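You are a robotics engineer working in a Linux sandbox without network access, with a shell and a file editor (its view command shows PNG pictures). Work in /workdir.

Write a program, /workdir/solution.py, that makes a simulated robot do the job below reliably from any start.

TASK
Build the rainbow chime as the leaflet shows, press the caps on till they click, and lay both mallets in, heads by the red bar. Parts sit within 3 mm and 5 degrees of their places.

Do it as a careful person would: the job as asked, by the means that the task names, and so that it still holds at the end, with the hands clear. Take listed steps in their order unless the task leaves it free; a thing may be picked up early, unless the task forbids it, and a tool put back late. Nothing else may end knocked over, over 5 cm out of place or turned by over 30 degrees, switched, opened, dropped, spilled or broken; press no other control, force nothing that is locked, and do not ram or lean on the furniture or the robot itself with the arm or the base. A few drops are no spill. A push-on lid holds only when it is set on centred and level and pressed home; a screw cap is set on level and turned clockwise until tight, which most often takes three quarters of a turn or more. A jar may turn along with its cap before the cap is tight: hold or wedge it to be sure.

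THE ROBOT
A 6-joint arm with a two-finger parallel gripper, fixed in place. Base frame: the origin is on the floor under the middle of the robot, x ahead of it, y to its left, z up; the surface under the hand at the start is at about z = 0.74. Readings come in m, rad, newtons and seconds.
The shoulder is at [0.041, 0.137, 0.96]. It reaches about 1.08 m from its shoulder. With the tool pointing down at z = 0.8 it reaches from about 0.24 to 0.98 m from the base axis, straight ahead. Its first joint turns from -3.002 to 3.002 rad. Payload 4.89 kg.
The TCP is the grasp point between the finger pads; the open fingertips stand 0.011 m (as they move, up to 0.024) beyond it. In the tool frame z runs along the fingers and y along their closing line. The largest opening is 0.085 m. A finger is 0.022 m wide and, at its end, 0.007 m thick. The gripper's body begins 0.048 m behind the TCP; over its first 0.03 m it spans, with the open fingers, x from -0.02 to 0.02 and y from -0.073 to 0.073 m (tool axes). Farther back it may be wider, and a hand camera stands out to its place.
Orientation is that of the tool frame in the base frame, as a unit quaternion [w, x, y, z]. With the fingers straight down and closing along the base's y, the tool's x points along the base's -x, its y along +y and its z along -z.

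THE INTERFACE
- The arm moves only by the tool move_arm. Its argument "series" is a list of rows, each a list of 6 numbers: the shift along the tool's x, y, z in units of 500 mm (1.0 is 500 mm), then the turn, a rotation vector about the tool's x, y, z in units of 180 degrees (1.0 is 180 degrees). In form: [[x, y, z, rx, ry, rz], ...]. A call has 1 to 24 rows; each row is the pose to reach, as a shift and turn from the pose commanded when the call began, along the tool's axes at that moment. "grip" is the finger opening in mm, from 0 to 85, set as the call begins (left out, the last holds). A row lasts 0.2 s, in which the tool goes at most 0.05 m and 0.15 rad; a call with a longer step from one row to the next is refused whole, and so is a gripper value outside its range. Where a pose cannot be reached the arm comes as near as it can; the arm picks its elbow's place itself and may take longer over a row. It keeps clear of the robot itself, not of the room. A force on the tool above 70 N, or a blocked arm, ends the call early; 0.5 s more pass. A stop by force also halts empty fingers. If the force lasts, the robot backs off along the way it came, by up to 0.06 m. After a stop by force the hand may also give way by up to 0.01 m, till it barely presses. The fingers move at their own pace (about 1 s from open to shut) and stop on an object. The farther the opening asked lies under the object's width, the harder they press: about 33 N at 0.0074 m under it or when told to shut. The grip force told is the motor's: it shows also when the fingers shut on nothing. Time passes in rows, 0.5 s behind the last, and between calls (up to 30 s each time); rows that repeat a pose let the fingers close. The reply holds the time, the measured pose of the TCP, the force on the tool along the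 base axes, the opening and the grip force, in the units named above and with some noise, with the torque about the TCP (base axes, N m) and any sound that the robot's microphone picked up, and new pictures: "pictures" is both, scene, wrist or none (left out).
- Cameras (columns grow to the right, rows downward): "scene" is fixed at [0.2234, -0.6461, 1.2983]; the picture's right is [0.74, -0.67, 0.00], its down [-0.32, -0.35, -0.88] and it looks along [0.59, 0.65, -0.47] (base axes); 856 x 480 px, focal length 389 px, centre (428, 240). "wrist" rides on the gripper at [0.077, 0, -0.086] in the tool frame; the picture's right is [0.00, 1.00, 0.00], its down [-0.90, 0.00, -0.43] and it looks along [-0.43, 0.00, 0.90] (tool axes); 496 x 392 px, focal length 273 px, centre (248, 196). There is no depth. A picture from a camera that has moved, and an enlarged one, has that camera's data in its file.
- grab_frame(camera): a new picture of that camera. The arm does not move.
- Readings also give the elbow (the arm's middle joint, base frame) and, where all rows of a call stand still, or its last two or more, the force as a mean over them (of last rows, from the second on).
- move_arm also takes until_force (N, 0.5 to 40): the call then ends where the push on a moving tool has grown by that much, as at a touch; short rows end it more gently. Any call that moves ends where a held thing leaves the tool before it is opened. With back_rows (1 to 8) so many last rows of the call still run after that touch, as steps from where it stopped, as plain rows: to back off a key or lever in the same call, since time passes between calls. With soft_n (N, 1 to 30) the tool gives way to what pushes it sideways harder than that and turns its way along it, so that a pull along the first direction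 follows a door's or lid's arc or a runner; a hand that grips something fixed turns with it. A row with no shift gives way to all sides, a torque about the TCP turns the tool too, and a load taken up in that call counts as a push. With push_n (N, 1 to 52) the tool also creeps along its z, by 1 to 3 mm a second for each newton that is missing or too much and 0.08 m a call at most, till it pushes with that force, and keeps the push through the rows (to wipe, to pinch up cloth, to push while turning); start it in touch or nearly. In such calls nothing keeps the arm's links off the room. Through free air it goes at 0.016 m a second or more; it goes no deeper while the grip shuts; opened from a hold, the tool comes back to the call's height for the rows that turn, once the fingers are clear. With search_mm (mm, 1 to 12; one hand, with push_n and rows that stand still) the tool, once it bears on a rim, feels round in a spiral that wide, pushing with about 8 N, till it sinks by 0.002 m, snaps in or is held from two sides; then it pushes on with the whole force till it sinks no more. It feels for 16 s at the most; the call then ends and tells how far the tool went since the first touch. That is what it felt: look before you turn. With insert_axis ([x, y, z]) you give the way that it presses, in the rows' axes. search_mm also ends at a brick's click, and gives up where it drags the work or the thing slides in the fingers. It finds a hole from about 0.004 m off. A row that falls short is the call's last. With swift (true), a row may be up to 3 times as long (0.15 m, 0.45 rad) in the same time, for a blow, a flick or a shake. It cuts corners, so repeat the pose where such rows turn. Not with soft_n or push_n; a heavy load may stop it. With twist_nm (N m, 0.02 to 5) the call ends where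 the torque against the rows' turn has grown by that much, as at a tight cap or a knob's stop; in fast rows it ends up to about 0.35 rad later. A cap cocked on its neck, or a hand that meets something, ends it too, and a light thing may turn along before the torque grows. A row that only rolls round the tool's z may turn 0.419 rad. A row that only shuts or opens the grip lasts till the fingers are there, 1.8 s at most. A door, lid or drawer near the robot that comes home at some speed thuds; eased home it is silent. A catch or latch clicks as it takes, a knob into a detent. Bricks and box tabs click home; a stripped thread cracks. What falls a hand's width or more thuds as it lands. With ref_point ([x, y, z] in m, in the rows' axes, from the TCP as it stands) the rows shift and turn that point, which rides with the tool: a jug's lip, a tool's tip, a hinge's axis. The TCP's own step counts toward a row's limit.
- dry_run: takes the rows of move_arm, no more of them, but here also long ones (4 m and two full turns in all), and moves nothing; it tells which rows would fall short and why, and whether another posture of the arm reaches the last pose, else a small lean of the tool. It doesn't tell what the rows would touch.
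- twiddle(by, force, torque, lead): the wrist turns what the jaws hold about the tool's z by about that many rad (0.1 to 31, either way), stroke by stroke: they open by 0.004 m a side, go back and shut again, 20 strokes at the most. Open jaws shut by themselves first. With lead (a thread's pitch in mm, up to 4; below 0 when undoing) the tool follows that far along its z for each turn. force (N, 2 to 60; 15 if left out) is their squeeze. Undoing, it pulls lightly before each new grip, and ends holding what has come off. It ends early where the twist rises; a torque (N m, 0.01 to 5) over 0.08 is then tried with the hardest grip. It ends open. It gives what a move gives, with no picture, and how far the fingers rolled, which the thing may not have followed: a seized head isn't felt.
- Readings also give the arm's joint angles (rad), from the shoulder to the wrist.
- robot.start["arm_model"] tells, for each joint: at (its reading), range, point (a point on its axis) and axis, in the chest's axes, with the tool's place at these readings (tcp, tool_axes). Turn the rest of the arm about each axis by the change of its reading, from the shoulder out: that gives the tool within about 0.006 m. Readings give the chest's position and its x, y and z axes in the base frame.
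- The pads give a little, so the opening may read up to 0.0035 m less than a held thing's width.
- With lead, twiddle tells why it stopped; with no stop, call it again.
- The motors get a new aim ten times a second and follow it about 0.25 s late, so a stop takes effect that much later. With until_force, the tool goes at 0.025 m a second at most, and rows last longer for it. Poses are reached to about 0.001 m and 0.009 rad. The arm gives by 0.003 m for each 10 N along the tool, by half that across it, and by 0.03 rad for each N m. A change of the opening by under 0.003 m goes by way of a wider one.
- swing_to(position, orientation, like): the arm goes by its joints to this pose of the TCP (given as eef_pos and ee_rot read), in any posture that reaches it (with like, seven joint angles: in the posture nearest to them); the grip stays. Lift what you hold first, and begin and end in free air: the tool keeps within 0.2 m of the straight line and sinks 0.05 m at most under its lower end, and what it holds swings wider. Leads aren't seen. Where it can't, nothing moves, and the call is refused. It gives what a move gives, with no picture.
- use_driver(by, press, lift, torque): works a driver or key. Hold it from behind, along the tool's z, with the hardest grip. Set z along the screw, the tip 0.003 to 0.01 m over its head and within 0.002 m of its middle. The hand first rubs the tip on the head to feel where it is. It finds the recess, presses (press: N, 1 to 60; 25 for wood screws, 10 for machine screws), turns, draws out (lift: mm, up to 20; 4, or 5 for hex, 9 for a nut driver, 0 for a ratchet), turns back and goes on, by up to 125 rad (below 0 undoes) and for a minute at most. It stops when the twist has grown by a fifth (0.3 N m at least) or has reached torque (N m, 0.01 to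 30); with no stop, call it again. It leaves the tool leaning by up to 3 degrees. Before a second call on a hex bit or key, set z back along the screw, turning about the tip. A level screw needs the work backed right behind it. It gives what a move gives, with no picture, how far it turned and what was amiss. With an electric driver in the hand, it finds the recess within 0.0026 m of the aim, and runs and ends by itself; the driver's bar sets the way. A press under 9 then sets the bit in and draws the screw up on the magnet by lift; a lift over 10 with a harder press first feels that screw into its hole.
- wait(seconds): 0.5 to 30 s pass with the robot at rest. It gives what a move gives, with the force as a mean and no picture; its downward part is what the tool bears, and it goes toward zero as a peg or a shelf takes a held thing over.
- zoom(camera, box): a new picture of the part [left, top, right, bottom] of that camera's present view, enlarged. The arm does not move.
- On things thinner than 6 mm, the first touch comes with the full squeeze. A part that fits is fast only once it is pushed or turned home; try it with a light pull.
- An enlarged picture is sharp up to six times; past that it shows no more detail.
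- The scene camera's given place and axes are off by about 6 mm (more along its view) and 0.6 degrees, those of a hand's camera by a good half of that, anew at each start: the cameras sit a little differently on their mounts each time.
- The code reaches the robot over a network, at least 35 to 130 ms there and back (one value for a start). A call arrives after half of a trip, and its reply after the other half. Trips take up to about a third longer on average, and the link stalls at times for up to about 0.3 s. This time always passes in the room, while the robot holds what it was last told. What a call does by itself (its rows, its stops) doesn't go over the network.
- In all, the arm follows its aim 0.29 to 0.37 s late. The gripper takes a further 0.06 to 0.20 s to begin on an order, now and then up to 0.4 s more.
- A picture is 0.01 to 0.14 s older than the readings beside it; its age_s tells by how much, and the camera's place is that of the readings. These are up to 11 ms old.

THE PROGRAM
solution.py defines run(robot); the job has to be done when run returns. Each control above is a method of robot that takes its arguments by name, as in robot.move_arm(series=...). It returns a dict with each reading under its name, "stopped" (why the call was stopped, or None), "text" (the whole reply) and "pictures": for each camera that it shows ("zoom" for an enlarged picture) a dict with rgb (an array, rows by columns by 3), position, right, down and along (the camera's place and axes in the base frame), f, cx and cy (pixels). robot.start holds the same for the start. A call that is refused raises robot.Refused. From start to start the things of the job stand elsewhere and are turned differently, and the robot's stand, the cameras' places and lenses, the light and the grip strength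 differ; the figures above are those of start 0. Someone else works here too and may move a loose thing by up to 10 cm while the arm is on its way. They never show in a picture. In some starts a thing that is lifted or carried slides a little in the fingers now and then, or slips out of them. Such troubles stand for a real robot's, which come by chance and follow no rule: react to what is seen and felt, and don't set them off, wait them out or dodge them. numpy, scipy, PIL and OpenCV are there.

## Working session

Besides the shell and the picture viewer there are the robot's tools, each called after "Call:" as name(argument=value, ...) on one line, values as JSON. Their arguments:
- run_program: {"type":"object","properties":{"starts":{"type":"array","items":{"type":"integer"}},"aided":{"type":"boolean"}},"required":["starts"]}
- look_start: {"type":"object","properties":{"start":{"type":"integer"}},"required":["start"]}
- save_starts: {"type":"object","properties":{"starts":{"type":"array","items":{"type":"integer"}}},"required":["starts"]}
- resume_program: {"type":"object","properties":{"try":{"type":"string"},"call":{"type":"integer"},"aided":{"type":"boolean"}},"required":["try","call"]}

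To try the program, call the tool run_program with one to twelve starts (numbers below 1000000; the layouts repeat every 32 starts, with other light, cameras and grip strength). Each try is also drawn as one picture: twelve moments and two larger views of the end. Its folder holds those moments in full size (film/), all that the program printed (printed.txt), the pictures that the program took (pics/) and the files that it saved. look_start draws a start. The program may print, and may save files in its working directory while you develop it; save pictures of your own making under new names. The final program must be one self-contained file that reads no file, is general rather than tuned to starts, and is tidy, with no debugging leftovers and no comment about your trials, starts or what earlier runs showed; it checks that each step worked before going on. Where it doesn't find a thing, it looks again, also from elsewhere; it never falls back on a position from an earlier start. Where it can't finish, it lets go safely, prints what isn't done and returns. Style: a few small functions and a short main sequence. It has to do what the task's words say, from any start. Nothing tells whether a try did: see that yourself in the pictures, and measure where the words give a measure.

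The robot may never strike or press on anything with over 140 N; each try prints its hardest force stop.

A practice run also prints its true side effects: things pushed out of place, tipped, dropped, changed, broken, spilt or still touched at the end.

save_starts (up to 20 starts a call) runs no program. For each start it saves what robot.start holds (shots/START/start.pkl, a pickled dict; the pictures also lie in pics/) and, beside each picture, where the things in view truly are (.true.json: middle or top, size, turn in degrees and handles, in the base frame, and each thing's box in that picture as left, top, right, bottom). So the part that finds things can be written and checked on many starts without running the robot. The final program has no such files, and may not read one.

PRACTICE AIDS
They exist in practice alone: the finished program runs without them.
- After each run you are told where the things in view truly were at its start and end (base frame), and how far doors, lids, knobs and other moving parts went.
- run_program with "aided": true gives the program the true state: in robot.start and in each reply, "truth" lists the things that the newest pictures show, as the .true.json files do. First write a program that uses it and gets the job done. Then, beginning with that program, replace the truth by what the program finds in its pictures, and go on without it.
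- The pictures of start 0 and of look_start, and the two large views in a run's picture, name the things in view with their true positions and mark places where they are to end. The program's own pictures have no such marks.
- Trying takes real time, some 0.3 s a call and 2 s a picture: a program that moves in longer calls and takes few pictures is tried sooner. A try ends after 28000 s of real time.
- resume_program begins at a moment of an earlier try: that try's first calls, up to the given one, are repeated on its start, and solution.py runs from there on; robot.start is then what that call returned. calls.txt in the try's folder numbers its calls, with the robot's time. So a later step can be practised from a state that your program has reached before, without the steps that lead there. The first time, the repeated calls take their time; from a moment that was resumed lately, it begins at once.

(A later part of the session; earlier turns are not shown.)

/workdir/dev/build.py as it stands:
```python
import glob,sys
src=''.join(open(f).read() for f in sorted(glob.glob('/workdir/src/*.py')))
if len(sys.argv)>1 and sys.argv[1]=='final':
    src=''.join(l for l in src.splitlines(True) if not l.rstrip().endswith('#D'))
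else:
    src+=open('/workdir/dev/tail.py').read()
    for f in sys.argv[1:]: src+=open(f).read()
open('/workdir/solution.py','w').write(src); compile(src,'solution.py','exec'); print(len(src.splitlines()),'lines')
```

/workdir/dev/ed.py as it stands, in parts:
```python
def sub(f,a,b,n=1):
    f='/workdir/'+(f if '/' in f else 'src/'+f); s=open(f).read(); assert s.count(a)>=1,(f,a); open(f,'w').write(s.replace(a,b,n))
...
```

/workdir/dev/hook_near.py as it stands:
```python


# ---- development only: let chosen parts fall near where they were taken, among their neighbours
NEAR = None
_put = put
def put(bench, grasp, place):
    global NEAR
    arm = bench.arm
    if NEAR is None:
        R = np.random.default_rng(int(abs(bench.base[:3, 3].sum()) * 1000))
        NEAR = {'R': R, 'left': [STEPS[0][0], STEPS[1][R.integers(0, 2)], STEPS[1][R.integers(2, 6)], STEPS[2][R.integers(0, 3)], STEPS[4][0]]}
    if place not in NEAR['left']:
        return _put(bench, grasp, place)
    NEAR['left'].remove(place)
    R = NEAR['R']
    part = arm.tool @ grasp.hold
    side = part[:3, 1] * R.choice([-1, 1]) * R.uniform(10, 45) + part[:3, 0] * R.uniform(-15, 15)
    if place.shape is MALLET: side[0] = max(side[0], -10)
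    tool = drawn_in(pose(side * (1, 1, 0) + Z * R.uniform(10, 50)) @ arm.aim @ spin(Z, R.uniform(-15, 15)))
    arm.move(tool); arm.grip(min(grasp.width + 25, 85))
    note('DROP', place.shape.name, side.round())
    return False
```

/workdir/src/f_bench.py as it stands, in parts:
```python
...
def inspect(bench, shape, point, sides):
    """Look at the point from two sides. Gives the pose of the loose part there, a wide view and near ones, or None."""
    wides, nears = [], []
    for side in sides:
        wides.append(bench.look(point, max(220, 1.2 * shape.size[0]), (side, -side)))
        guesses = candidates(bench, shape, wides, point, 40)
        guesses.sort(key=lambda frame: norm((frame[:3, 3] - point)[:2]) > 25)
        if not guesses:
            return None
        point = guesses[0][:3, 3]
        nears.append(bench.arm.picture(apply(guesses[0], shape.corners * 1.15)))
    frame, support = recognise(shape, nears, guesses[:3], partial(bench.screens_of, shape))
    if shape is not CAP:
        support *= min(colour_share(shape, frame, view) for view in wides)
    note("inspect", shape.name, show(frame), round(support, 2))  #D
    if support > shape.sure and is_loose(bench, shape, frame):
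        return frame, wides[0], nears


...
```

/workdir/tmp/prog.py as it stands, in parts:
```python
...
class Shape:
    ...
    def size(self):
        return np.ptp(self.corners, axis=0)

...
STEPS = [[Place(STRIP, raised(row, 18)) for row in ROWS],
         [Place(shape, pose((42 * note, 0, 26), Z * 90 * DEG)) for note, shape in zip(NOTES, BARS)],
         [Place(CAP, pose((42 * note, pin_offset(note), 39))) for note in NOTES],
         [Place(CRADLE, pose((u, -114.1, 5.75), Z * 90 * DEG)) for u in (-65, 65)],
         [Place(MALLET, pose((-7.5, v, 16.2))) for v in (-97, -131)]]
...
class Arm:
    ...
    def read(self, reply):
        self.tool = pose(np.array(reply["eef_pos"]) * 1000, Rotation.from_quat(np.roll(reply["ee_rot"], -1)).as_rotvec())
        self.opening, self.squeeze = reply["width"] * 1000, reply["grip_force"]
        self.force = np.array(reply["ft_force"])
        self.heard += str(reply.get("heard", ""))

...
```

View /workdir/tmp/m.png

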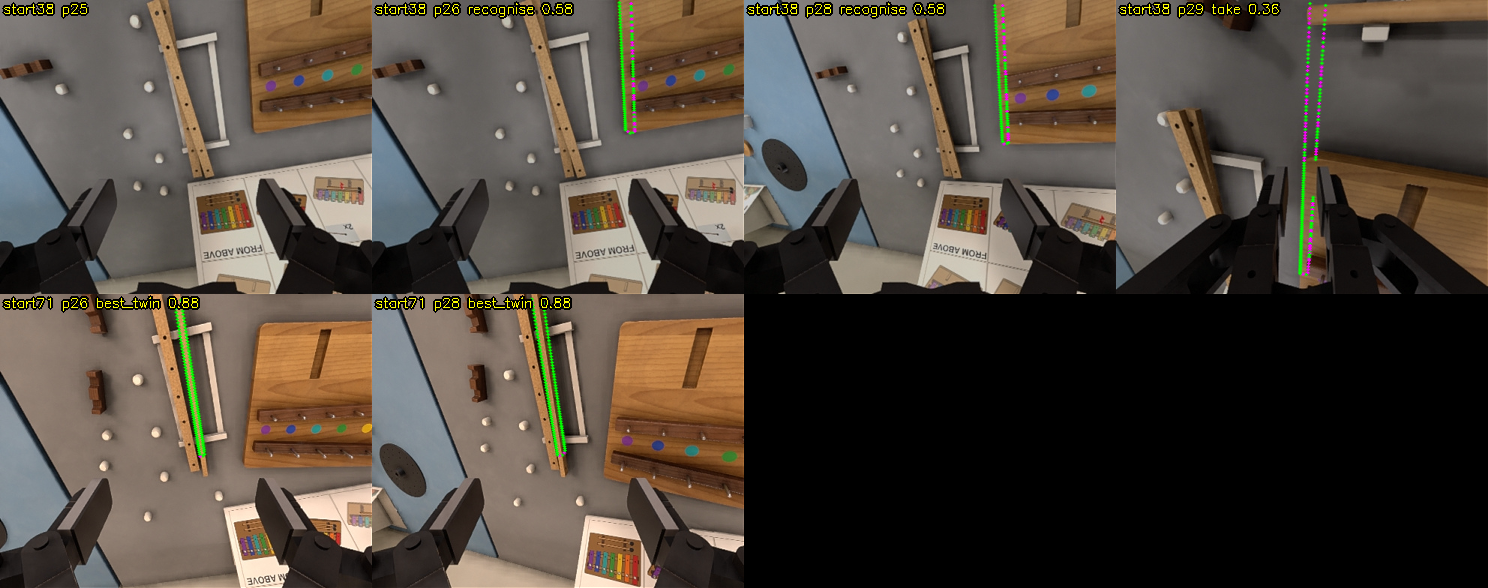

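```bash
cd /workdir/dev; sed -n '/c60 p28 plan/,/TROUBLE/p' ../runs/022_start71/notes.txt | sed -E 's/ +/ /g' | cut -c1-130;  sed -n '/c54 p24 DROP/,/c78/p' ../runs/022_start38/notes.txt | sed -E 's/ +/ /g; s/\.0,/,/g; s/\.0\)/)/g' | cut -c1-250 | head -9; grep -E " base \[|overview" ../runs/022_start38/notes.txt | sed -E 's/ +/ /g' | cut -c1-100 | head -8; grep -E "seated.*cork|TROUBLE cork" ../runs/021_start71/notes.txt | sed -E 's/ +/ /g' | cut -c1-100
```

```text
 75.3 c60 p28 plan cork strip False [ 610.7 -141.7 779.3 10.6 11.8 0.1] [-0. -0. -1.] 11.4 25.8
 85.7 c63 p29 pregrasp [ 0.91 -0.09 -0.23] 0.31 [ 3.79 -0.45 -0.14 1.4 -0. -0.01] 0.7
 85.7 c63 p29 TROUBLE cork strip 19.0 [ 617.5 -148.5 812.8 10.6 11.7 0.1]
 73.2 c54 p24 DROP cork strip [ -2. -43. 0.]
 73.2 c54 p24 TROUBLE cork strip 41.2 [ 777.3 -180.4 850.8 0.4 0.2 4.6]
 74.9 c56 p25 spot cork strip [(0.55, 761, -180, 792), (0.2, 883, -188, 754), (0.19, 755, -70, 762), (0.18, 757, -74, 776), (0.18, 753, -78, 792), (0.14, 863, -188, 792), (0.14, 847, -190, 762), (0.12, 773, -166, 776)]
 77.8 c59 p27 spot cork strip [(0.19, 713, -66, 762), (0.14, 709, -66, 776), (0.14, 839, -2, 776), (0.14, 735, -64, 792), (0.13, 715, -52, 762), (0.13, 845, -2, 762), (0.12, 711, -52, 776), (0.11, 879, -172, 744)]
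 77.8 c60 p28 inspect cork strip [666.6 -67.6 765. 99.7 -0.3 177.9] 0.49
 77.8 c60 p28 plan cork strip False [666.9 -60.7 786.6 -17.7 0. -2. ] [0. 0. 1.] 5.1 16.8
 87.4 c63 p29 pregrasp [0.03 1.01 6.24] 0.36 [-9.91 -8.11 4.21 1.53 -1.18 -1.4 ] 0.03
 96.4 c69 p29 gripped 0.0 32.8 [ 0.62 0.16 -0.6 ] [ 0.3 -0.5 0.4]
 99.4 c71 p29 TROUBLE cork strip 18.9 [666.9 -42.9 820.5 -17.5 0.1 -3.4]
 25.6 c20 p10 base [783.8 78. 756.3 -0.1 -0.2 -92.1] [0.61, 0.86]
 46.6 c36 p18 mount [-1.07 0.7 -1.22] [-2.13 2.06 0.64] base [785. 77.7 757.7 -0. -0. -92.1] median 
 284.8 c178 p85 overview [-1.94 3.61 0.01 -0. -0. -1.08] 0.34
 288.4 c182 p87 base [836.7 76.1 757.7 -0. -0. -93.6] [0.86]
 362.5 c227 p98 overview [-0.03 -0.38 0.04 -0. -0. 0.08] 0.85
 787.6 c502 p186 overview [ 0.14 -0.22 0.03 -0. -0. -0.08] 0.85
1099.1 c741 p268 overview [-0.19 0.3 0.01 -0. -0. -0.03] 0.85
1253.1 c847 p306 overview [ 0.26 -0.05 0.02 -0. -0. -0.04] 0.86
 69.0 c53 p24 TROUBLE cork strip 41.6 [ 726.7 -131.7 831.7 -0.6 0. -12.9]
 158.5 c116 p42 seated [-42.41 -0.44 0.43 0.34 -0.02 -0.06] 0.8 cork strip
 160.4 c119 p44 seated [-42.58 -0.39 0.62 -0.71 -0.16 -0.07] 0.81 cork strip
 160.4 c120 p45 seated [-0.33 0.06 0.34 0.01 -0.14 0.16] 0.78 cork strip
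 204.0 c154 p55 seated [0.61 0.72 0.08 0.48 0.14 0.09] 0.76 cork strip
 204.0 c155 p56 seated [ 0.02 0. 0.18 -0.53 0.07 0.15] 0.82 cork strip
```

```bash
cd /workdir/dev; python - <<'E'
from ed import *
sub('f_bench.py','max(220, 1.2 * shape.size[0])','max(220, 1.45 * shape.size[0])')
s=open('hook_near.py').read()
s=s.replace("[STEPS[0][0], STEPS[1][R.integers(0, 2)], STEPS[1][R.integers(2, 6)], STEPS[2][R.integers(0, 3)], STEPS[4][0]]","[STEPS[0][0]]")
s=s.replace("side = part[:3, 1] * R.choice([-1, 1]) * R.uniform(10, 45)","side = -Y * R.uniform(15, 42)").replace("R.uniform(-15, 15)))","R.uniform(-6, 6)))")
open('hook_strip.py','w').write(s+"del STEPS[1:]\n")
E
python build.py hook_strip.py
```

```text
1371 lines
```

Call:
run_program(starts=[71,38,33,36,41,46], aided=true)

```text
start 71: the program ran to its end; ended at 296 s after 192 calls; force stops 0; side effects: none; picture: runs/023_start71/film.png
truly, at the start (base frame, m): chime base middle [0.78, 0.098, 0.769], turned -101.0 degrees; cork strip middle [0.712, -0.117, 0.754], turned 0.0 degrees; cork strip middle [0.712, -0.164, 0.754], turned 0.0 degrees; red chime bar middle [0.768, 0.409, 0.754], turned -97.0 degrees; orange chime bar middle [0.62, 0.427, 0.754], turned -97.0 degrees; yellow chime bar middle [0.868, 0.397, 0.754], turned -97.0 degrees; green chime bar middle [0.669, 0.421, 0.754], turned -97.0 degrees; teal chime bar middle [0.57, 0.433, 0.754], turned -97.0 degrees; blue chime bar middle [0.818, 0.403, 0.754], turned -97.0 degrees; purple chime bar middle [0.719, 0.415, 0.754], turned -97.0 degrees; mallet cradle middle [0.571, -0.249, 0.754], turned -93.0 degrees; mallet cradle middle [0.679, -0.287, 0.754], turned -105.0 degrees; chime mallet middle [0.549, 0.061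, 0.764], turned -93.0 degrees; chime mallet middle [0.586, 0.059, 0.764], turned -93.0 degrees; pin cap middle [0.86, -0.226, 0.747], turned -129.0 degrees; pin cap middle [0.952, -0.286, 0.747], turned -32.0 degrees
truly, at the end (base frame, m): chime base middle [0.78, 0.098, 0.769], turned -101.0 degrees; cork strip middle [0.853, 0.083, 0.776], turned 77.0 degrees; cork strip middle [0.786, 0.096, 0.776], turned 82.0 degrees; red chime bar middle [0.768, 0.409, 0.754], turned -97.0 degrees; orange chime bar middle [0.62, 0.427, 0.754], turned -97.0 degrees; yellow chime bar middle [0.868, 0.397, 0.754], turned -97.0 degrees; green chime bar middle [0.669, 0.421, 0.754], turned -97.0 degrees; teal chime bar middle [0.57, 0.433, 0.754], turned -97.0 degrees; blue chime bar middle [0.818, 0.403, 0.754], turned -97.0 degrees; purple chime bar middle [0.719, 0.415, 0.754], turned -97.0 degrees; mallet cradle middle [0.571, -0.249, 0.754], turned -93.0 degrees; mallet cradle middle [0.679, -0.287, 0.754], turned -105.0 degrees; chime mallet middle [0.549, 0.061, 0.764], turned -93.0 degrees; chime mallet middle [0.586, 0.059, 0.764], turned -93.0 degrees; pin cap middle [0.928, -0.129, 0.747], turned -133.0 degrees; mallet rest middle [0.567, 0.052, 0.754], turned -93.0 degrees
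troubles 4 calls 193

start 38: the program ran to its end; ended at 213 s after 141 calls; force stops 0; side effects: none; picture: runs/023_start38/film.png
truly, at the start (base frame, m): chime base middle [0.745, 0.079, 0.769], turned -92.0 degrees; cork strip middle [0.779, -0.139, 0.754], turned -2.0 degrees; cork strip middle [0.778, -0.186, 0.754], turned -2.0 degrees; red chime bar middle [0.771, 0.369, 0.754], turned -79.0 degrees; orange chime bar middle [0.623, 0.341, 0.754], turned -79.0 degrees; yellow chime bar middle [0.869, 0.388, 0.754], turned -79.0 degrees; green chime bar middle [0.672, 0.35, 0.754], turned -79.0 degrees; teal chime bar middle [0.574, 0.331, 0.754], turned -79.0 degrees; blue chime bar middle [0.82, 0.378, 0.754], turned -79.0 degrees; purple chime bar middle [0.721, 0.359, 0.754], turned -79.0 degrees; mallet cradle middle [0.554, -0.139, 0.754], turned 148.0 degrees; mallet cradle middle [0.674, -0.402, 0.754], turned -1.0 degrees; chime mallet middle [0.54, 0.048, 0.764], turned -92.0 degrees; chime mallet middle [0.576, 0.047, 0.764], turned -92.0 degrees; pin cap middle [0.942, -0.264, 0.747], turned 106.0 degrees; pin cap middle [0.918, -0.312, 0.747], turned -104.0 degrees
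truly, at the end (base frame, m): chime base middle [0.744, 0.079, 0.769], turned -92.0 degrees; cork strip middle [0.817, 0.076, 0.776], turned 85.0 degrees; cork strip middle [0.75, 0.078, 0.776], turned -90.0 degrees; red chime bar middle [0.771, 0.369, 0.754], turned -79.0 degrees; orange chime bar middle [0.623, 0.341, 0.754], turned -79.0 degrees; yellow chime bar middle [0.869, 0.388, 0.754], turned -79.0 degrees; green chime bar middle [0.672, 0.35, 0.754], turned -79.0 degrees; teal chime bar middle [0.574, 0.331, 0.754], turned -79.0 degrees; blue chime bar middle [0.82, 0.378, 0.754], turned -79.0 degrees; purple chime bar middle [0.721, 0.359, 0.754], turned -79.0 degrees; mallet cradle middle [0.554, -0.139, 0.754], turned 148.0 degrees; mallet cradle middle [0.674, -0.402, 0.754], turned -1.0 degrees; chime mallet middle [0.54, 0.048, 0.764], turned -92.0 degrees; chime mallet middle [0.576, 0.047, 0.764], turned -92.0 degrees; pin cap middle [0.942, -0.264, 0.747], turned 106.0 degrees; pin cap middle [0.918, -0.312, 0.747], turned -104.0 degrees
troubles 2 calls 142

start 33: the program ran to its end; ended at 159 s after 119 calls; force stops 0; side effects: none; picture: runs/023_start33/film.png
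truly, at the start (base frame, m): chime base middle [0.766, 0.028, 0.769], turned -86.0 degrees; cork strip middle [0.723, -0.177, 0.754], turned 1.0 degrees; cork strip middle [0.724, -0.224, 0.754], turned 1.0 degrees; red chime bar middle [0.764, 0.315, 0.754], turned -104.0 degrees; orange chime bar middle [0.619, 0.351, 0.754], turned -104.0 degrees; yellow chime bar middle [0.861, 0.291, 0.754], turned -104.0 degrees; green chime bar middle [0.667, 0.339, 0.754], turned -104.0 degrees; teal chime bar middle [0.57, 0.363, 0.754], turned -104.0 degrees; blue chime bar middle [0.813, 0.303, 0.754], turned -104.0 degrees; purple chime bar middle [0.716, 0.327, 0.754], turned -104.0 degrees; mallet cradle middle [0.859, -0.352, 0.754], turned 50.0 degrees; mallet cradle middle [0.746, -0.461, 0.754], turned 47.0 degrees; chime mallet middle [0.564, -0.003, 0.764], turned -86.0 degrees; chime mallet middle [0.601, 0.0, 0.764], turned -86.0 degrees; pin cap middle [0.86, -0.288, 0.747], turned 79.0 degrees; pin cap middle [0.854, -0.416, 0.747], turned -147.0 degrees
truly, at the end (base frame, m): chime base middle [0.766, 0.028, 0.769], turned -86.0 degrees; cork strip middle [0.84, 0.033, 0.776], turned -89.0 degrees; cork strip middle [0.773, 0.029, 0.776], turned -84.0 degrees; red chime bar middle [0.764, 0.315, 0.754], turned -104.0 degrees; orange chime bar middle [0.619, 0.351, 0.754], turned -104.0 degrees; yellow chime bar middle [0.861, 0.291, 0.754], turned -104.0 degrees; green chime bar middle [0.667, 0.339, 0.754], turned -104.0 degrees; teal chime bar middle [0.57, 0.363, 0.754], turned -104.0 degrees; blue chime bar middle [0.813, 0.303, 0.754], turned -104.0 degrees; purple chime bar middle [0.716, 0.327, 0.754], turned -104.0 degrees; mallet cradle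 middle [0.859, -0.352, 0.754], turned 50.0 degrees; mallet cradle middle [0.746, -0.461, 0.754], turned 47.0 degrees; chime mallet middle [0.564, -0.003, 0.764], turned -86.0 degrees; chime mallet middle [0.601, 0.0, 0.764], turned -86.0 degrees; pin cap middle [0.86, -0.288, 0.747], turned 79.0 degrees; pin cap middle [0.854, -0.416, 0.747], turned -147.0 degrees
troubles 1 calls 120

start 36: the program ran to its end; ended at 256 s after 174 calls; force stops 0; side effects: none; picture: runs/023_start36/film.png
truly, at the start (base frame, m): chime base middle [0.721, 0.092, 0.769], turned -80.0 degrees; cork strip middle [0.676, -0.125, 0.754], turned 6.0 degrees; cork strip middle [0.68, -0.172, 0.754], turned 6.0 degrees; red chime bar middle [0.719, 0.399, 0.754], turned -90.0 degrees; orange chime bar middle [0.569, 0.399, 0.754], turned -90.0 degrees; yellow chime bar middle [0.819, 0.399, 0.754], turned -90.0 degrees; green chime bar middle [0.619, 0.399, 0.754], turned -90.0 degrees; teal chime bar middle [0.519, 0.399, 0.754], turned -90.0 degrees; blue chime bar middle [0.769, 0.399, 0.754], turned -90.0 degrees; purple chime bar middle [0.669, 0.399, 0.754], turned -90.0 degrees; mallet cradle middle [0.601, -0.357, 0.754], turned 55.0 degrees; mallet cradle middle [0.506, -0.271, 0.754], turned -160.0 degrees; chime mallet middle [0.484, 0.127, 0.764], turned -88.0 degrees; chime mallet middle [0.521, 0.128, 0.764], turned -88.0 degrees; pin cap middle [0.883, -0.146, 0.747], turned -56.0 degrees; pin cap middle [0.959, -0.299, 0.747], turned 148.0 degrees
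truly, at the end (base frame, m): chime base middle [0.721, 0.092, 0.769], turned -80.0 degrees; cork strip middle [0.793, 0.105, 0.776], turned -83.0 degrees; cork strip middle [0.728, 0.093, 0.776], turned -78.0 degrees; red chime bar middle [0.719, 0.399, 0.754], turned -90.0 degrees; orange chime bar middle [0.569, 0.399, 0.754], turned -90.0 degrees; yellow chime bar middle [0.819, 0.399, 0.754], turned -90.0 degrees; green chime bar middle [0.619, 0.399, 0.754], turned -90.0 degrees; teal chime bar middle [0.519, 0.399, 0.754], turned -90.0 degrees; blue chime bar middle [0.769, 0.399, 0.754], turned -90.0 degrees; purple chime bar middle [0.669, 0.399, 0.754], turned -90.0 degrees; mallet cradle middle [0.601, -0.357, 0.754], turned 55.0 degrees; mallet cradle middle [0.506, -0.271, 0.754], turned -160.0 degrees; chime mallet middle [0.484, 0.127, 0.764], turned -88.0 degrees; chime mallet middle [0.521, 0.128, 0.764], turned -88.0 degrees; pin cap middle [0.883, -0.146, 0.747], turned -56.0 degrees; pin cap middle [0.959, -0.299, 0.747], turned 148.0 degrees
troubles 3 calls 175

start 41: the program ran to its end; ended at 179 s after 121 calls; force stops 0; side effects: none; picture: runs/023_start41/film.png
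truly, at the start (base frame, m): chime base middle [0.788, -0.06, 0.769], turned -91.0 degrees; cork strip middle [0.762, -0.267, 0.754], turned 0.0 degrees; cork strip middle [0.762, -0.314, 0.754], turned 0.0 degrees; red chime bar middle [0.848, 0.23, 0.754], turned -106.0 degrees; orange chime bar middle [0.704, 0.271, 0.754], turned -106.0 degrees; yellow chime bar middle [0.944, 0.203, 0.754], turned -106.0 degrees; green chime bar middle [0.752, 0.258, 0.754], turned -106.0 degrees; teal chime bar middle [0.656, 0.285, 0.754], turned -106.0 degrees; blue chime bar middle [0.896, 0.216, 0.754], turned -106.0 degrees; purple chime bar middle [0.8, 0.244, 0.754], turned -106.0 degrees; mallet cradle middle [0.634, -0.366, 0.754], turned 73.0 degrees; mallet cradle middle [0.715, -0.447, 0.754], turned 119.0 degrees; chime mallet middle [0.581, -0.027, 0.764], turned -91.0 degrees; chime mallet middle [0.618, -0.027, 0.764], turned -91.0 degrees; pin cap middle [0.889, -0.393, 0.747], turned -19.0 degrees; pin cap middle [1.0, -0.464, 0.747], turned 172.0 degrees
truly, at the end (base frame, m): chime base middle [0.787, -0.061, 0.769], turned -91.0 degrees; cork strip middle [0.861, -0.062, 0.776], turned -93.0 degrees; cork strip middle [0.794, -0.062, 0.776], turned -88.0 degrees; red chime bar middle [0.848, 0.23, 0.754], turned -106.0 degrees; orange chime bar middle [0.704, 0.271, 0.754], turned -106.0 degrees; yellow chime bar middle [0.944, 0.203, 0.754], turned -106.0 degrees; green chime bar middle [0.752, 0.258, 0.754], turned -106.0 degrees; teal chime bar middle [0.656, 0.285, 0.754], turned -106.0 degrees; blue chime bar middle [0.896, 0.216, 0.754], turned -106.0 degrees; purple chime bar middle [0.8, 0.244, 0.754], turned -106.0 degrees; mallet cradle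 middle [0.634, -0.366, 0.754], turned 73.0 degrees; mallet cradle middle [0.715, -0.447, 0.754], turned 119.0 degrees; chime mallet middle [0.581, -0.027, 0.764], turned -91.0 degrees; chime mallet middle [0.618, -0.027, 0.764], turned -91.0 degrees; pin cap middle [0.889, -0.393, 0.747], turned -19.0 degrees; pin cap middle [1.0, -0.464, 0.747], turned 172.0 degrees
troubles 1 calls 122

start 46: the program ran to its end; ended at 280 s after 176 calls; force stops 0; side effects: none; picture: runs/023_start46/film.png
truly, at the start (base frame, m): chime base middle [0.892, 0.016, 0.769], turned -96.0 degrees; cork strip middle [0.846, -0.194, 0.754], turned 4.0 degrees; cork strip middle [0.849, -0.24, 0.754], turned 4.0 degrees; red chime bar middle [0.86, 0.319, 0.754], turned -79.0 degrees; orange chime bar middle [0.713, 0.29, 0.754], turned -79.0 degrees; yellow chime bar middle [0.958, 0.339, 0.754], turned -79.0 degrees; green chime bar middle [0.762, 0.3, 0.754], turned -79.0 degrees; teal chime bar middle [0.664, 0.28, 0.754], turned -79.0 degrees; blue chime bar middle [0.909, 0.329, 0.754], turned -79.0 degrees; purple chime bar middle [0.811, 0.309, 0.754], turned -79.0 degrees; mallet cradle middle [0.835, -0.426, 0.754], turned -180.0 degrees; mallet cradle middle [0.641, -0.472, 0.754], turned -165.0 degrees; chime mallet middle [0.645, 0.054, 0.764], turned -88.0 degrees; chime mallet middle [0.681, 0.056, 0.764], turned -88.0 degrees; pin cap middle [1.0, -0.328, 0.747], turned 33.0 degrees; pin cap middle [0.975, -0.427, 0.747], turned 127.0 degrees
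truly, at the end (base frame, m): chime base middle [0.892, 0.016, 0.769], turned -96.0 degrees; cork strip middle [0.965, 0.009, 0.776], turned 82.0 degrees; cork strip middle [0.899, 0.015, 0.776], turned -94.0 degrees; red chime bar middle [0.86, 0.319, 0.754], turned -79.0 degrees; orange chime bar middle [0.713, 0.29, 0.754], turned -79.0 degrees; yellow chime bar middle [0.958, 0.339, 0.754], turned -79.0 degrees; green chime bar middle [0.762, 0.3, 0.754], turned -79.0 degrees; teal chime bar middle [0.664, 0.28, 0.754], turned -79.0 degrees; blue chime bar middle [0.909, 0.329, 0.754], turned -79.0 degrees; purple chime bar middle [0.811, 0.309, 0.754], turned -79.0 degrees; mallet cradle middle [0.835, -0.426, 0.754], turned -180.0 degrees; mallet cradle middle [0.641, -0.472, 0.754], turned -165.0 degrees; chime mallet middle [0.645, 0.054, 0.764], turned -88.0 degrees; chime mallet middle [0.681, 0.056, 0.764], turned -88.0 degrees; leaflet middle [1.156, -0.011, 0.873], turned -94.0 degrees; mallet rest middle [0.663, 0.047, 0.754], turned -88.0 degrees
troubles 1 calls 177
```

```bash
cd /workdir/dev; python build.py; rm -rf ../tmp/src_last; cp -r ../src ../tmp/src_last
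```

```text
1348 lines
```

Call:
run_program(starts=[71,66,67,69,70,72,73,75])

```text
start 71: the program ran to its end; ended at 987 s after 748 calls; force stops 0; side effects: none; picture: runs/024_start71/film.png
truly, at the start (base frame, m): chime base middle [0.78, 0.098, 0.769], turned -101.0 degrees; cork strip middle [0.712, -0.117, 0.754], turned 0.0 degrees; cork strip middle [0.712, -0.164, 0.754], turned 0.0 degrees; red chime bar middle [0.768, 0.409, 0.754], turned -97.0 degrees; orange chime bar middle [0.62, 0.427, 0.754], turned -97.0 degrees; yellow chime bar middle [0.868, 0.397, 0.754], turned -97.0 degrees; green chime bar middle [0.669, 0.421, 0.754], turned -97.0 degrees; teal chime bar middle [0.57, 0.433, 0.754], turned -97.0 degrees; blue chime bar middle [0.818, 0.403, 0.754], turned -97.0 degrees; purple chime bar middle [0.719, 0.415, 0.754], turned -97.0 degrees; mallet cradle middle [0.571, -0.249, 0.754], turned -93.0 degrees; mallet cradle middle [0.679, -0.287, 0.754], turned -105.0 degrees; chime mallet middle [0.549, 0.061, 0.764], turned -93.0 degrees; chime mallet middle [0.586, 0.059, 0.764], turned -93.0 degrees; pin cap middle [0.86, -0.226, 0.747], turned -129.0 degrees; pin cap middle [0.952, -0.286, 0.747], turned -32.0 degrees
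truly, at the end (base frame, m): chime base middle [0.78, 0.097, 0.769], turned -101.0 degrees; cork strip middle [0.852, 0.084, 0.776], turned 77.0 degrees; cork strip middle [0.787, 0.096, 0.776], turned 81.0 degrees; red chime bar middle [0.844, 0.214, 0.784], turned 169.0 degrees; orange chime bar middle [0.836, 0.172, 0.784], turned 169.0 degrees; yellow chime bar middle [0.827, 0.132, 0.784], turned 169.0 degrees; green chime bar middle [0.819, 0.089, 0.784], turned 169.0 degrees; teal chime bar middle [0.812, 0.049, 0.784], turned 169.0 degrees; blue chime bar middle [0.803, 0.007, 0.784], turned 169.0 degrees; purple chime bar middle [0.795, -0.034, 0.784], turned 169.0 degrees; mallet cradle middle [0.72, 0.176, 0.764], turned -101.0 degrees; mallet cradle middle [0.695, 0.048, 0.764], turned -101.0 degrees; chime mallet middle [0.691, 0.124, 0.774], turned -101.0 degrees; chime mallet middle [0.725, 0.115, 0.774], turned -101.0 degrees; pin cap middle [0.843, 0.043, 0.797], turned -113.0 degrees; pin cap middle [0.823, -0.039, 0.797], turned -14.0 degrees
troubles 1 calls 749

start 66: the program ran to its end; ended at 1026 s after 747 calls; force stops 0; side effects: none; picture: runs/024_start66/film.png
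truly, at the start (base frame, m): chime base middle [0.769, 0.124, 0.769], turned 88.0 degrees; cork strip middle [0.739, -0.109, 0.754], turned 12.0 degrees; cork strip middle [0.749, -0.155, 0.754], turned 12.0 degrees; red chime bar middle [0.802, 0.397, 0.754], turned -82.0 degrees; orange chime bar middle [0.654, 0.377, 0.754], turned -82.0 degrees; yellow chime bar middle [0.901, 0.411, 0.754], turned -82.0 degrees; green chime bar middle [0.703, 0.383, 0.754], turned -82.0 degrees; teal chime bar middle [0.604, 0.37, 0.754], turned -82.0 degrees; blue chime bar middle [0.852, 0.404, 0.754], turned -82.0 degrees; purple chime bar middle [0.753, 0.39, 0.754], turned -82.0 degrees; mallet cradle middle [0.573, -0.275, 0.754], turned 39.0 degrees; mallet cradle middle [0.806, -0.348, 0.754], turned 22.0 degrees; chime mallet middle [0.58, 0.135, 0.764], turned -89.0 degrees; chime mallet middle [0.616, 0.136, 0.764], turned -89.0 degrees; pin cap middle [0.951, -0.249, 0.747], turned 132.0 degrees; pin cap middle [0.767, -0.23, 0.747], turned 61.0 degrees
truly, at the end (base frame, m): chime base middle [0.766, 0.124, 0.769], turned 88.0 degrees; cork strip middle [0.692, 0.126, 0.776], turned 86.0 degrees; cork strip middle [0.759, 0.124, 0.776], turned -89.0 degrees; red chime bar middle [0.722, -0.001, 0.784], turned 178.0 degrees; orange chime bar middle [0.723, 0.041, 0.784], turned 178.0 degrees; yellow chime bar middle [0.724, 0.082, 0.784], turned 179.0 degrees; green chime bar middle [0.725, 0.124, 0.784], turned 178.0 degrees; teal chime bar middle [0.726, 0.166, 0.784], turned 178.0 degrees; blue chime bar middle [0.728, 0.208, 0.784], turned 179.0 degrees; purple chime bar middle [0.728, 0.251, 0.784], turned 179.0 degrees; mallet cradle middle [0.838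, 0.057, 0.764], turned 89.0 degrees; mallet cradle middle [0.841, 0.187, 0.764], turned 88.0 degrees; chime mallet middle [0.822, 0.115, 0.774], turned 89.0 degrees; chime mallet middle [0.857, 0.114, 0.774], turned 88.0 degrees; pin cap middle [0.698, 0.21, 0.797], turned 176.0 degrees; pin cap middle [0.701, 0.251, 0.797], turned -166.0 degrees
troubles 3 calls 748

start 67: the program ran to its end; ended at 937 s after 682 calls; force stops 0; side effects: none; picture: runs/024_start67/film.png
truly, at the start (base frame, m): chime base middle [0.725, 0.091, 0.769], turned -89.0 degrees; cork strip middle [0.684, -0.113, 0.754], turned 1.0 degrees; cork strip middle [0.685, -0.16, 0.754], turned 1.0 degrees; red chime bar middle [0.775, 0.4, 0.754], turned -97.0 degrees; orange chime bar middle [0.626, 0.418, 0.754], turned -97.0 degrees; yellow chime bar middle [0.874, 0.389, 0.754], turned -97.0 degrees; green chime bar middle [0.676, 0.412, 0.754], turned -97.0 degrees; teal chime bar middle [0.576, 0.423, 0.754], turned -97.0 degrees; blue chime bar middle [0.825, 0.395, 0.754], turned -97.0 degrees; purple chime bar middle [0.725, 0.406, 0.754], turned -97.0 degrees; mallet cradle middle [0.514, -0.178, 0.754], turned -175.0 degrees; mallet cradle middle [0.637, -0.279, 0.754], turned -121.0 degrees; chime mallet middle [0.496, 0.104, 0.764], turned -98.0 degrees; chime mallet middle [0.532, 0.099, 0.764], turned -98.0 degrees; pin cap middle [0.871, -0.076, 0.747], turned 119.0 degrees; pin cap middle [0.973, -0.155, 0.747], turned -113.0 degrees
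truly, at the end (base frame, m): chime base middle [0.724, 0.093, 0.769], turned -89.0 degrees; cork strip middle [0.798, 0.093, 0.776], turned -92.0 degrees; cork strip middle [0.731, 0.092, 0.776], turned -87.0 degrees; red chime bar middle [0.763, 0.219, 0.784], turned -180.0 degrees; orange chime bar middle [0.763, 0.177, 0.784], turned -180.0 degrees; yellow chime bar middle [0.764, 0.135, 0.784], turned -179.0 degrees; green chime bar middle [0.764, 0.094, 0.784], turned -179.0 degrees; teal chime bar middle [0.765, 0.051, 0.784], turned -179.0 degrees; blue chime bar middle [0.765, 0.009, 0.784], turned -179.0 degrees; purple chime bar middle [0.765, -0.033, 0.784], turned -179.0 degrees; mallet cradle middle [0.65, 0.157, 0.764], turned -90.0 degrees; mallet cradle middle [0.651, 0.027, 0.764], turned -90.0 degrees; chime mallet middle [0.667, 0.1, 0.774], turned -89.0 degrees; chime mallet middle [0.632, 0.099, 0.774], turned -89.0 degrees; pin cap middle [0.796, 0.051, 0.797], turned 134.0 degrees; pin cap middle [0.793, -0.033, 0.797], turned -160.0 degrees
troubles 0 calls 683

start 69: the program ran to its end; ended at 936 s after 667 calls; force stops 0; side effects: none; picture: runs/024_start69/film.png
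truly, at the start (base frame, m): chime base middle [0.816, 0.118, 0.769], turned -80.0 degrees; cork strip middle [0.767, -0.115, 0.754], turned -3.0 degrees; cork strip middle [0.764, -0.162, 0.754], turned -3.0 degrees; red chime bar middle [0.825, 0.382, 0.754], turned -87.0 degrees; orange chime bar middle [0.675, 0.374, 0.754], turned -87.0 degrees; yellow chime bar middle [0.925, 0.387, 0.754], turned -87.0 degrees; green chime bar middle [0.725, 0.377, 0.754], turned -87.0 degrees; teal chime bar middle [0.625, 0.372, 0.754], turned -87.0 degrees; blue chime bar middle [0.875, 0.384, 0.754], turned -87.0 degrees; purple chime bar middle [0.775, 0.379, 0.754], turned -87.0 degrees; mallet cradle middle [0.566, -0.081, 0.754], turned -10.0 degrees; mallet cradle middle [1.042, -0.268, 0.754], turned 11.0 degrees; chime mallet middle [0.605, 0.114, 0.764], turned -87.0 degrees; chime mallet middle [0.642, 0.116, 0.764], turned -87.0 degrees; pin cap middle [0.979, -0.189, 0.747], turned -33.0 degrees; pin cap middle [0.871, -0.333, 0.747], turned 60.0 degrees
truly, at the end (base frame, m): chime base middle [0.816, 0.118, 0.769], turned -80.0 degrees; cork strip middle [0.889, 0.131, 0.776], turned -83.0 degrees; cork strip middle [0.823, 0.119, 0.776], turned -78.0 degrees; red chime bar middle [0.835, 0.249, 0.784], turned -170.0 degrees; orange chime bar middle [0.841, 0.208, 0.784], turned -170.0 degrees; yellow chime bar middle [0.849, 0.167, 0.784], turned -170.0 degrees; green chime bar middle [0.856, 0.125, 0.784], turned -170.0 degrees; teal chime bar middle [0.863, 0.084, 0.784], turned -170.0 degrees; blue chime bar middle [0.87, 0.042, 0.784], turned -170.0 degrees; purple chime bar middle [0.877, 0.001, 0.784], turned -170.0 degrees; mallet cradle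 middle [0.732, 0.169, 0.764], turned 100.0 degrees; mallet cradle middle [0.754, 0.041, 0.764], turned -80.0 degrees; chime mallet middle [0.759, 0.115, 0.774], turned -80.0 degrees; chime mallet middle [0.727, 0.109, 0.774], turned -80.0 degrees; pin cap middle [0.899, 0.047, 0.797], turned -21.0 degrees; pin cap middle [0.889, 0.131, 0.797], turned 86.0 degrees
troubles 0 calls 668

start 70: the program ran to its end; ended at 1011 s after 738 calls; force stops 0; side effects: none; picture: runs/024_start70/film.png
truly, at the start (base frame, m): chime base middle [0.745, 0.079, 0.769], turned -92.0 degrees; cork strip middle [0.779, -0.139, 0.754], turned -2.0 degrees; cork strip middle [0.778, -0.186, 0.754], turned -2.0 degrees; red chime bar middle [0.771, 0.369, 0.754], turned -79.0 degrees; orange chime bar middle [0.623, 0.341, 0.754], turned -79.0 degrees; yellow chime bar middle [0.869, 0.388, 0.754], turned -79.0 degrees; green chime bar middle [0.672, 0.35, 0.754], turned -79.0 degrees; teal chime bar middle [0.574, 0.331, 0.754], turned -79.0 degrees; blue chime bar middle [0.82, 0.378, 0.754], turned -79.0 degrees; purple chime bar middle [0.721, 0.359, 0.754], turned -79.0 degrees; mallet cradle middle [0.554, -0.139, 0.754], turned 148.0 degrees; mallet cradle middle [0.674, -0.402, 0.754], turned -1.0 degrees; chime mallet middle [0.54, 0.048, 0.764], turned -92.0 degrees; chime mallet middle [0.576, 0.047, 0.764], turned -92.0 degrees; pin cap middle [0.942, -0.264, 0.747], turned 106.0 degrees; pin cap middle [0.918, -0.312, 0.747], turned -104.0 degrees
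truly, at the end (base frame, m): chime base middle [0.745, 0.079, 0.769], turned -92.0 degrees; cork strip middle [0.818, 0.077, 0.776], turned 86.0 degrees; cork strip middle [0.752, 0.079, 0.776], turned -90.0 degrees; red chime bar middle [0.789, 0.204, 0.784], turned 178.0 degrees; orange chime bar middle [0.788, 0.162, 0.784], turned 178.0 degrees; yellow chime bar middle [0.786, 0.121, 0.784], turned 178.0 degrees; green chime bar middle [0.784, 0.078, 0.784], turned 178.0 degrees; teal chime bar middle [0.784, 0.036, 0.784], turned 178.0 degrees; blue chime bar middle [0.783, -0.006, 0.784], turned 178.0 degrees; purple chime bar middle [0.78, -0.049, 0.784], turned 178.0 degrees; mallet cradle middle [0.673, 0.147, 0.764], turned 88.0 degrees; mallet cradle middle [0.668, 0.017, 0.764], turned 88.0 degrees; chime mallet middle [0.688, 0.089, 0.774], turned -92.0 degrees; chime mallet middle [0.653, 0.09, 0.774], turned -92.0 degrees; pin cap middle [0.808, -0.049, 0.797], turned 109.0 degrees; pin cap middle [0.812, -0.007, 0.797], turned -87.0 degrees
troubles 3 calls 739

start 72: the program ran to its end; ended at 964 s after 732 calls; force stops 0; side effects: none; picture: runs/024_start72/film.png
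truly, at the start (base frame, m): chime base middle [0.738, 0.124, 0.769], turned -92.0 degrees; cork strip middle [0.66, -0.116, 0.754], turned 0.0 degrees; cork strip middle [0.661, -0.163, 0.754], turned 0.0 degrees; red chime bar middle [0.705, 0.408, 0.754], turned -98.0 degrees; orange chime bar middle [0.556, 0.429, 0.754], turned -98.0 degrees; yellow chime bar middle [0.804, 0.394, 0.754], turned -98.0 degrees; green chime bar middle [0.606, 0.422, 0.754], turned -98.0 degrees; teal chime bar middle [0.507, 0.436, 0.754], turned -98.0 degrees; blue chime bar middle [0.754, 0.401, 0.754], turned -98.0 degrees; purple chime bar middle [0.655, 0.415, 0.754], turned -98.0 degrees; mallet cradle middle [0.54, -0.265, 0.754], turned 175.0 degrees; mallet cradle middle [0.587, -0.249, 0.754], turned 173.0 degrees; chime mallet middle [0.486, 0.02, 0.764], turned -82.0 degrees; chime mallet middle [0.522, 0.025, 0.764], turned -82.0 degrees; pin cap middle [0.732, -0.22, 0.747], turned 168.0 degrees; pin cap middle [0.795, -0.27, 0.747], turned -107.0 degrees
truly, at the end (base frame, m): chime base middle [0.738, 0.124, 0.769], turned -92.0 degrees; cork strip middle [0.812, 0.122, 0.776], turned 86.0 degrees; cork strip middle [0.746, 0.123, 0.776], turned -89.0 degrees; red chime bar middle [0.782, 0.249, 0.784], turned 178.0 degrees; orange chime bar middle [0.78, 0.207, 0.784], turned 178.0 degrees; yellow chime bar middle [0.779, 0.165, 0.784], turned 178.0 degrees; green chime bar middle [0.778, 0.123, 0.784], turned 179.0 degrees; teal chime bar middle [0.777, 0.08, 0.784], turned 178.0 degrees; blue chime bar middle [0.776, 0.039, 0.784], turned 179.0 degrees; purple chime bar middle [0.775, -0.003, 0.784], turned 179.0 degrees; mallet cradle middle [0.666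, 0.19, 0.764], turned -92.0 degrees; mallet cradle middle [0.663, 0.061, 0.764], turned -92.0 degrees; chime mallet middle [0.681, 0.133, 0.774], turned -92.0 degrees; chime mallet middle [0.647, 0.133, 0.774], turned -92.0 degrees; pin cap middle [0.812, 0.122, 0.797], turned -164.0 degrees; pin cap middle [0.803, -0.004, 0.797], turned -93.0 degrees
troubles 1 calls 733

start 73: the program ran to its end; ended at 1368 s after 991 calls; force stops 0; side effects: none; picture: runs/024_start73/film.png
truly, at the start (base frame, m): chime base middle [0.788, -0.06, 0.769], turned -91.0 degrees; cork strip middle [0.762, -0.267, 0.754], turned 0.0 degrees; cork strip middle [0.762, -0.314, 0.754], turned 0.0 degrees; red chime bar middle [0.848, 0.23, 0.754], turned -106.0 degrees; orange chime bar middle [0.704, 0.271, 0.754], turned -106.0 degrees; yellow chime bar middle [0.944, 0.203, 0.754], turned -106.0 degrees; green chime bar middle [0.752, 0.258, 0.754], turned -106.0 degrees; teal chime bar middle [0.656, 0.285, 0.754], turned -106.0 degrees; blue chime bar middle [0.896, 0.216, 0.754], turned -106.0 degrees; purple chime bar middle [0.8, 0.244, 0.754], turned -106.0 degrees; mallet cradle middle [0.634, -0.366, 0.754], turned 73.0 degrees; mallet cradle middle [0.715, -0.447, 0.754], turned 119.0 degrees; chime mallet middle [0.581, -0.027, 0.764], turned -91.0 degrees; chime mallet middle [0.618, -0.027, 0.764], turned -91.0 degrees; pin cap middle [0.889, -0.393, 0.747], turned -19.0 degrees; pin cap middle [1.0, -0.464, 0.747], turned 172.0 degrees
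truly, at the end (base frame, m): chime base middle [0.788, -0.06, 0.769], turned -91.0 degrees; cork strip middle [0.862, -0.061, 0.776], turned -93.0 degrees; cork strip middle [0.795, -0.06, 0.776], turned -88.0 degrees; red chime bar middle [0.829, 0.066, 0.784], turned 179.0 degrees; orange chime bar middle [0.829, 0.023, 0.784], turned 179.0 degrees; yellow chime bar middle [0.829, -0.019, 0.784], turned 179.0 degrees; green chime bar middle [0.828, -0.06, 0.784], turned 179.0 degrees; teal chime bar middle [0.828, -0.102, 0.784], turned 179.0 degrees; blue chime bar middle [0.827, -0.144, 0.784], turned 179.0 degrees; purple chime bar middle [0.827, -0.187, 0.784], turned 179.0 degrees; mallet cradle middle [0.634, -0.366, 0.754], turned 73.0 degrees; mallet cradle middle [0.715, -0.447, 0.754], turned 119.0 degrees; chime mallet middle [0.618, -0.027, 0.764], turned -91.0 degrees; pin cap middle [1.046, -0.523, 0.747], turned -176.0 degrees; strip rest middle [0.762, -0.29, 0.745], turned -90.0 degrees; leaflet middle [1.046, -0.122, 0.873], turned -91.0 degrees
Stopped: the cap would not go in. Not built in: cap, cradle, cradle, mallet, mallet.
troubles 23 calls 992

start 75: the program ran to its end; ended at 1012 s after 738 calls; force stops 0; side effects: none; picture: runs/024_start75/film.png
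truly, at the start (base frame, m): chime base middle [0.839, 0.114, 0.769], turned 89.0 degrees; cork strip middle [0.812, -0.117, 0.754], turned 0.0 degrees; cork strip middle [0.812, -0.164, 0.754], turned 0.0 degrees; red chime bar middle [0.853, 0.417, 0.754], turned -99.0 degrees; orange chime bar middle [0.705, 0.44, 0.754], turned -99.0 degrees; yellow chime bar middle [0.952, 0.403, 0.754], turned -99.0 degrees; green chime bar middle [0.754, 0.432, 0.754], turned -99.0 degrees; teal chime bar middle [0.655, 0.447, 0.754], turned -99.0 degrees; blue chime bar middle [0.902, 0.41, 0.754], turned -99.0 degrees; purple chime bar middle [0.804, 0.425, 0.754], turned -99.0 degrees; mallet cradle middle [0.667, -0.052, 0.754], turned 88.0 degrees; mallet cradle middle [0.719, -0.297, 0.754], turned 134.0 degrees; chime mallet middle [0.642, 0.126, 0.764], turned -90.0 degrees; chime mallet middle [0.679, 0.126, 0.764], turned -90.0 degrees; pin cap middle [0.868, -0.307, 0.747], turned 154.0 degrees; pin cap middle [0.723, -0.228, 0.747], turned 131.0 degrees
truly, at the end (base frame, m): chime base middle [0.838, 0.114, 0.769], turned 89.0 degrees; cork strip middle [0.765, 0.115, 0.776], turned 86.0 degrees; cork strip middle [0.832, 0.114, 0.776], turned -89.0 degrees; red chime bar middle [0.795, -0.012, 0.784], turned 179.0 degrees; orange chime bar middle [0.797, 0.03, 0.784], turned 178.0 degrees; yellow chime bar middle [0.798, 0.072, 0.784], turned 178.0 degrees; green chime bar middle [0.798, 0.115, 0.784], turned 178.0 degrees; teal chime bar middle [0.799, 0.156, 0.784], turned 179.0 degrees; blue chime bar middle [0.799, 0.199, 0.784], turned 179.0 degrees; purple chime bar middle [0.802, 0.241, 0.784], turned 179.0 degrees; mallet cradle middle [0.911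, 0.047, 0.764], turned 89.0 degrees; mallet cradle middle [0.914, 0.177, 0.764], turned 89.0 degrees; chime mallet middle [0.895, 0.106, 0.774], turned 89.0 degrees; chime mallet middle [0.929, 0.104, 0.774], turned 89.0 degrees; pin cap middle [0.768, 0.157, 0.797], turned -165.0 degrees; pin cap middle [0.773, 0.241, 0.797], turned -63.0 degrees
troubles 3 calls 739
```

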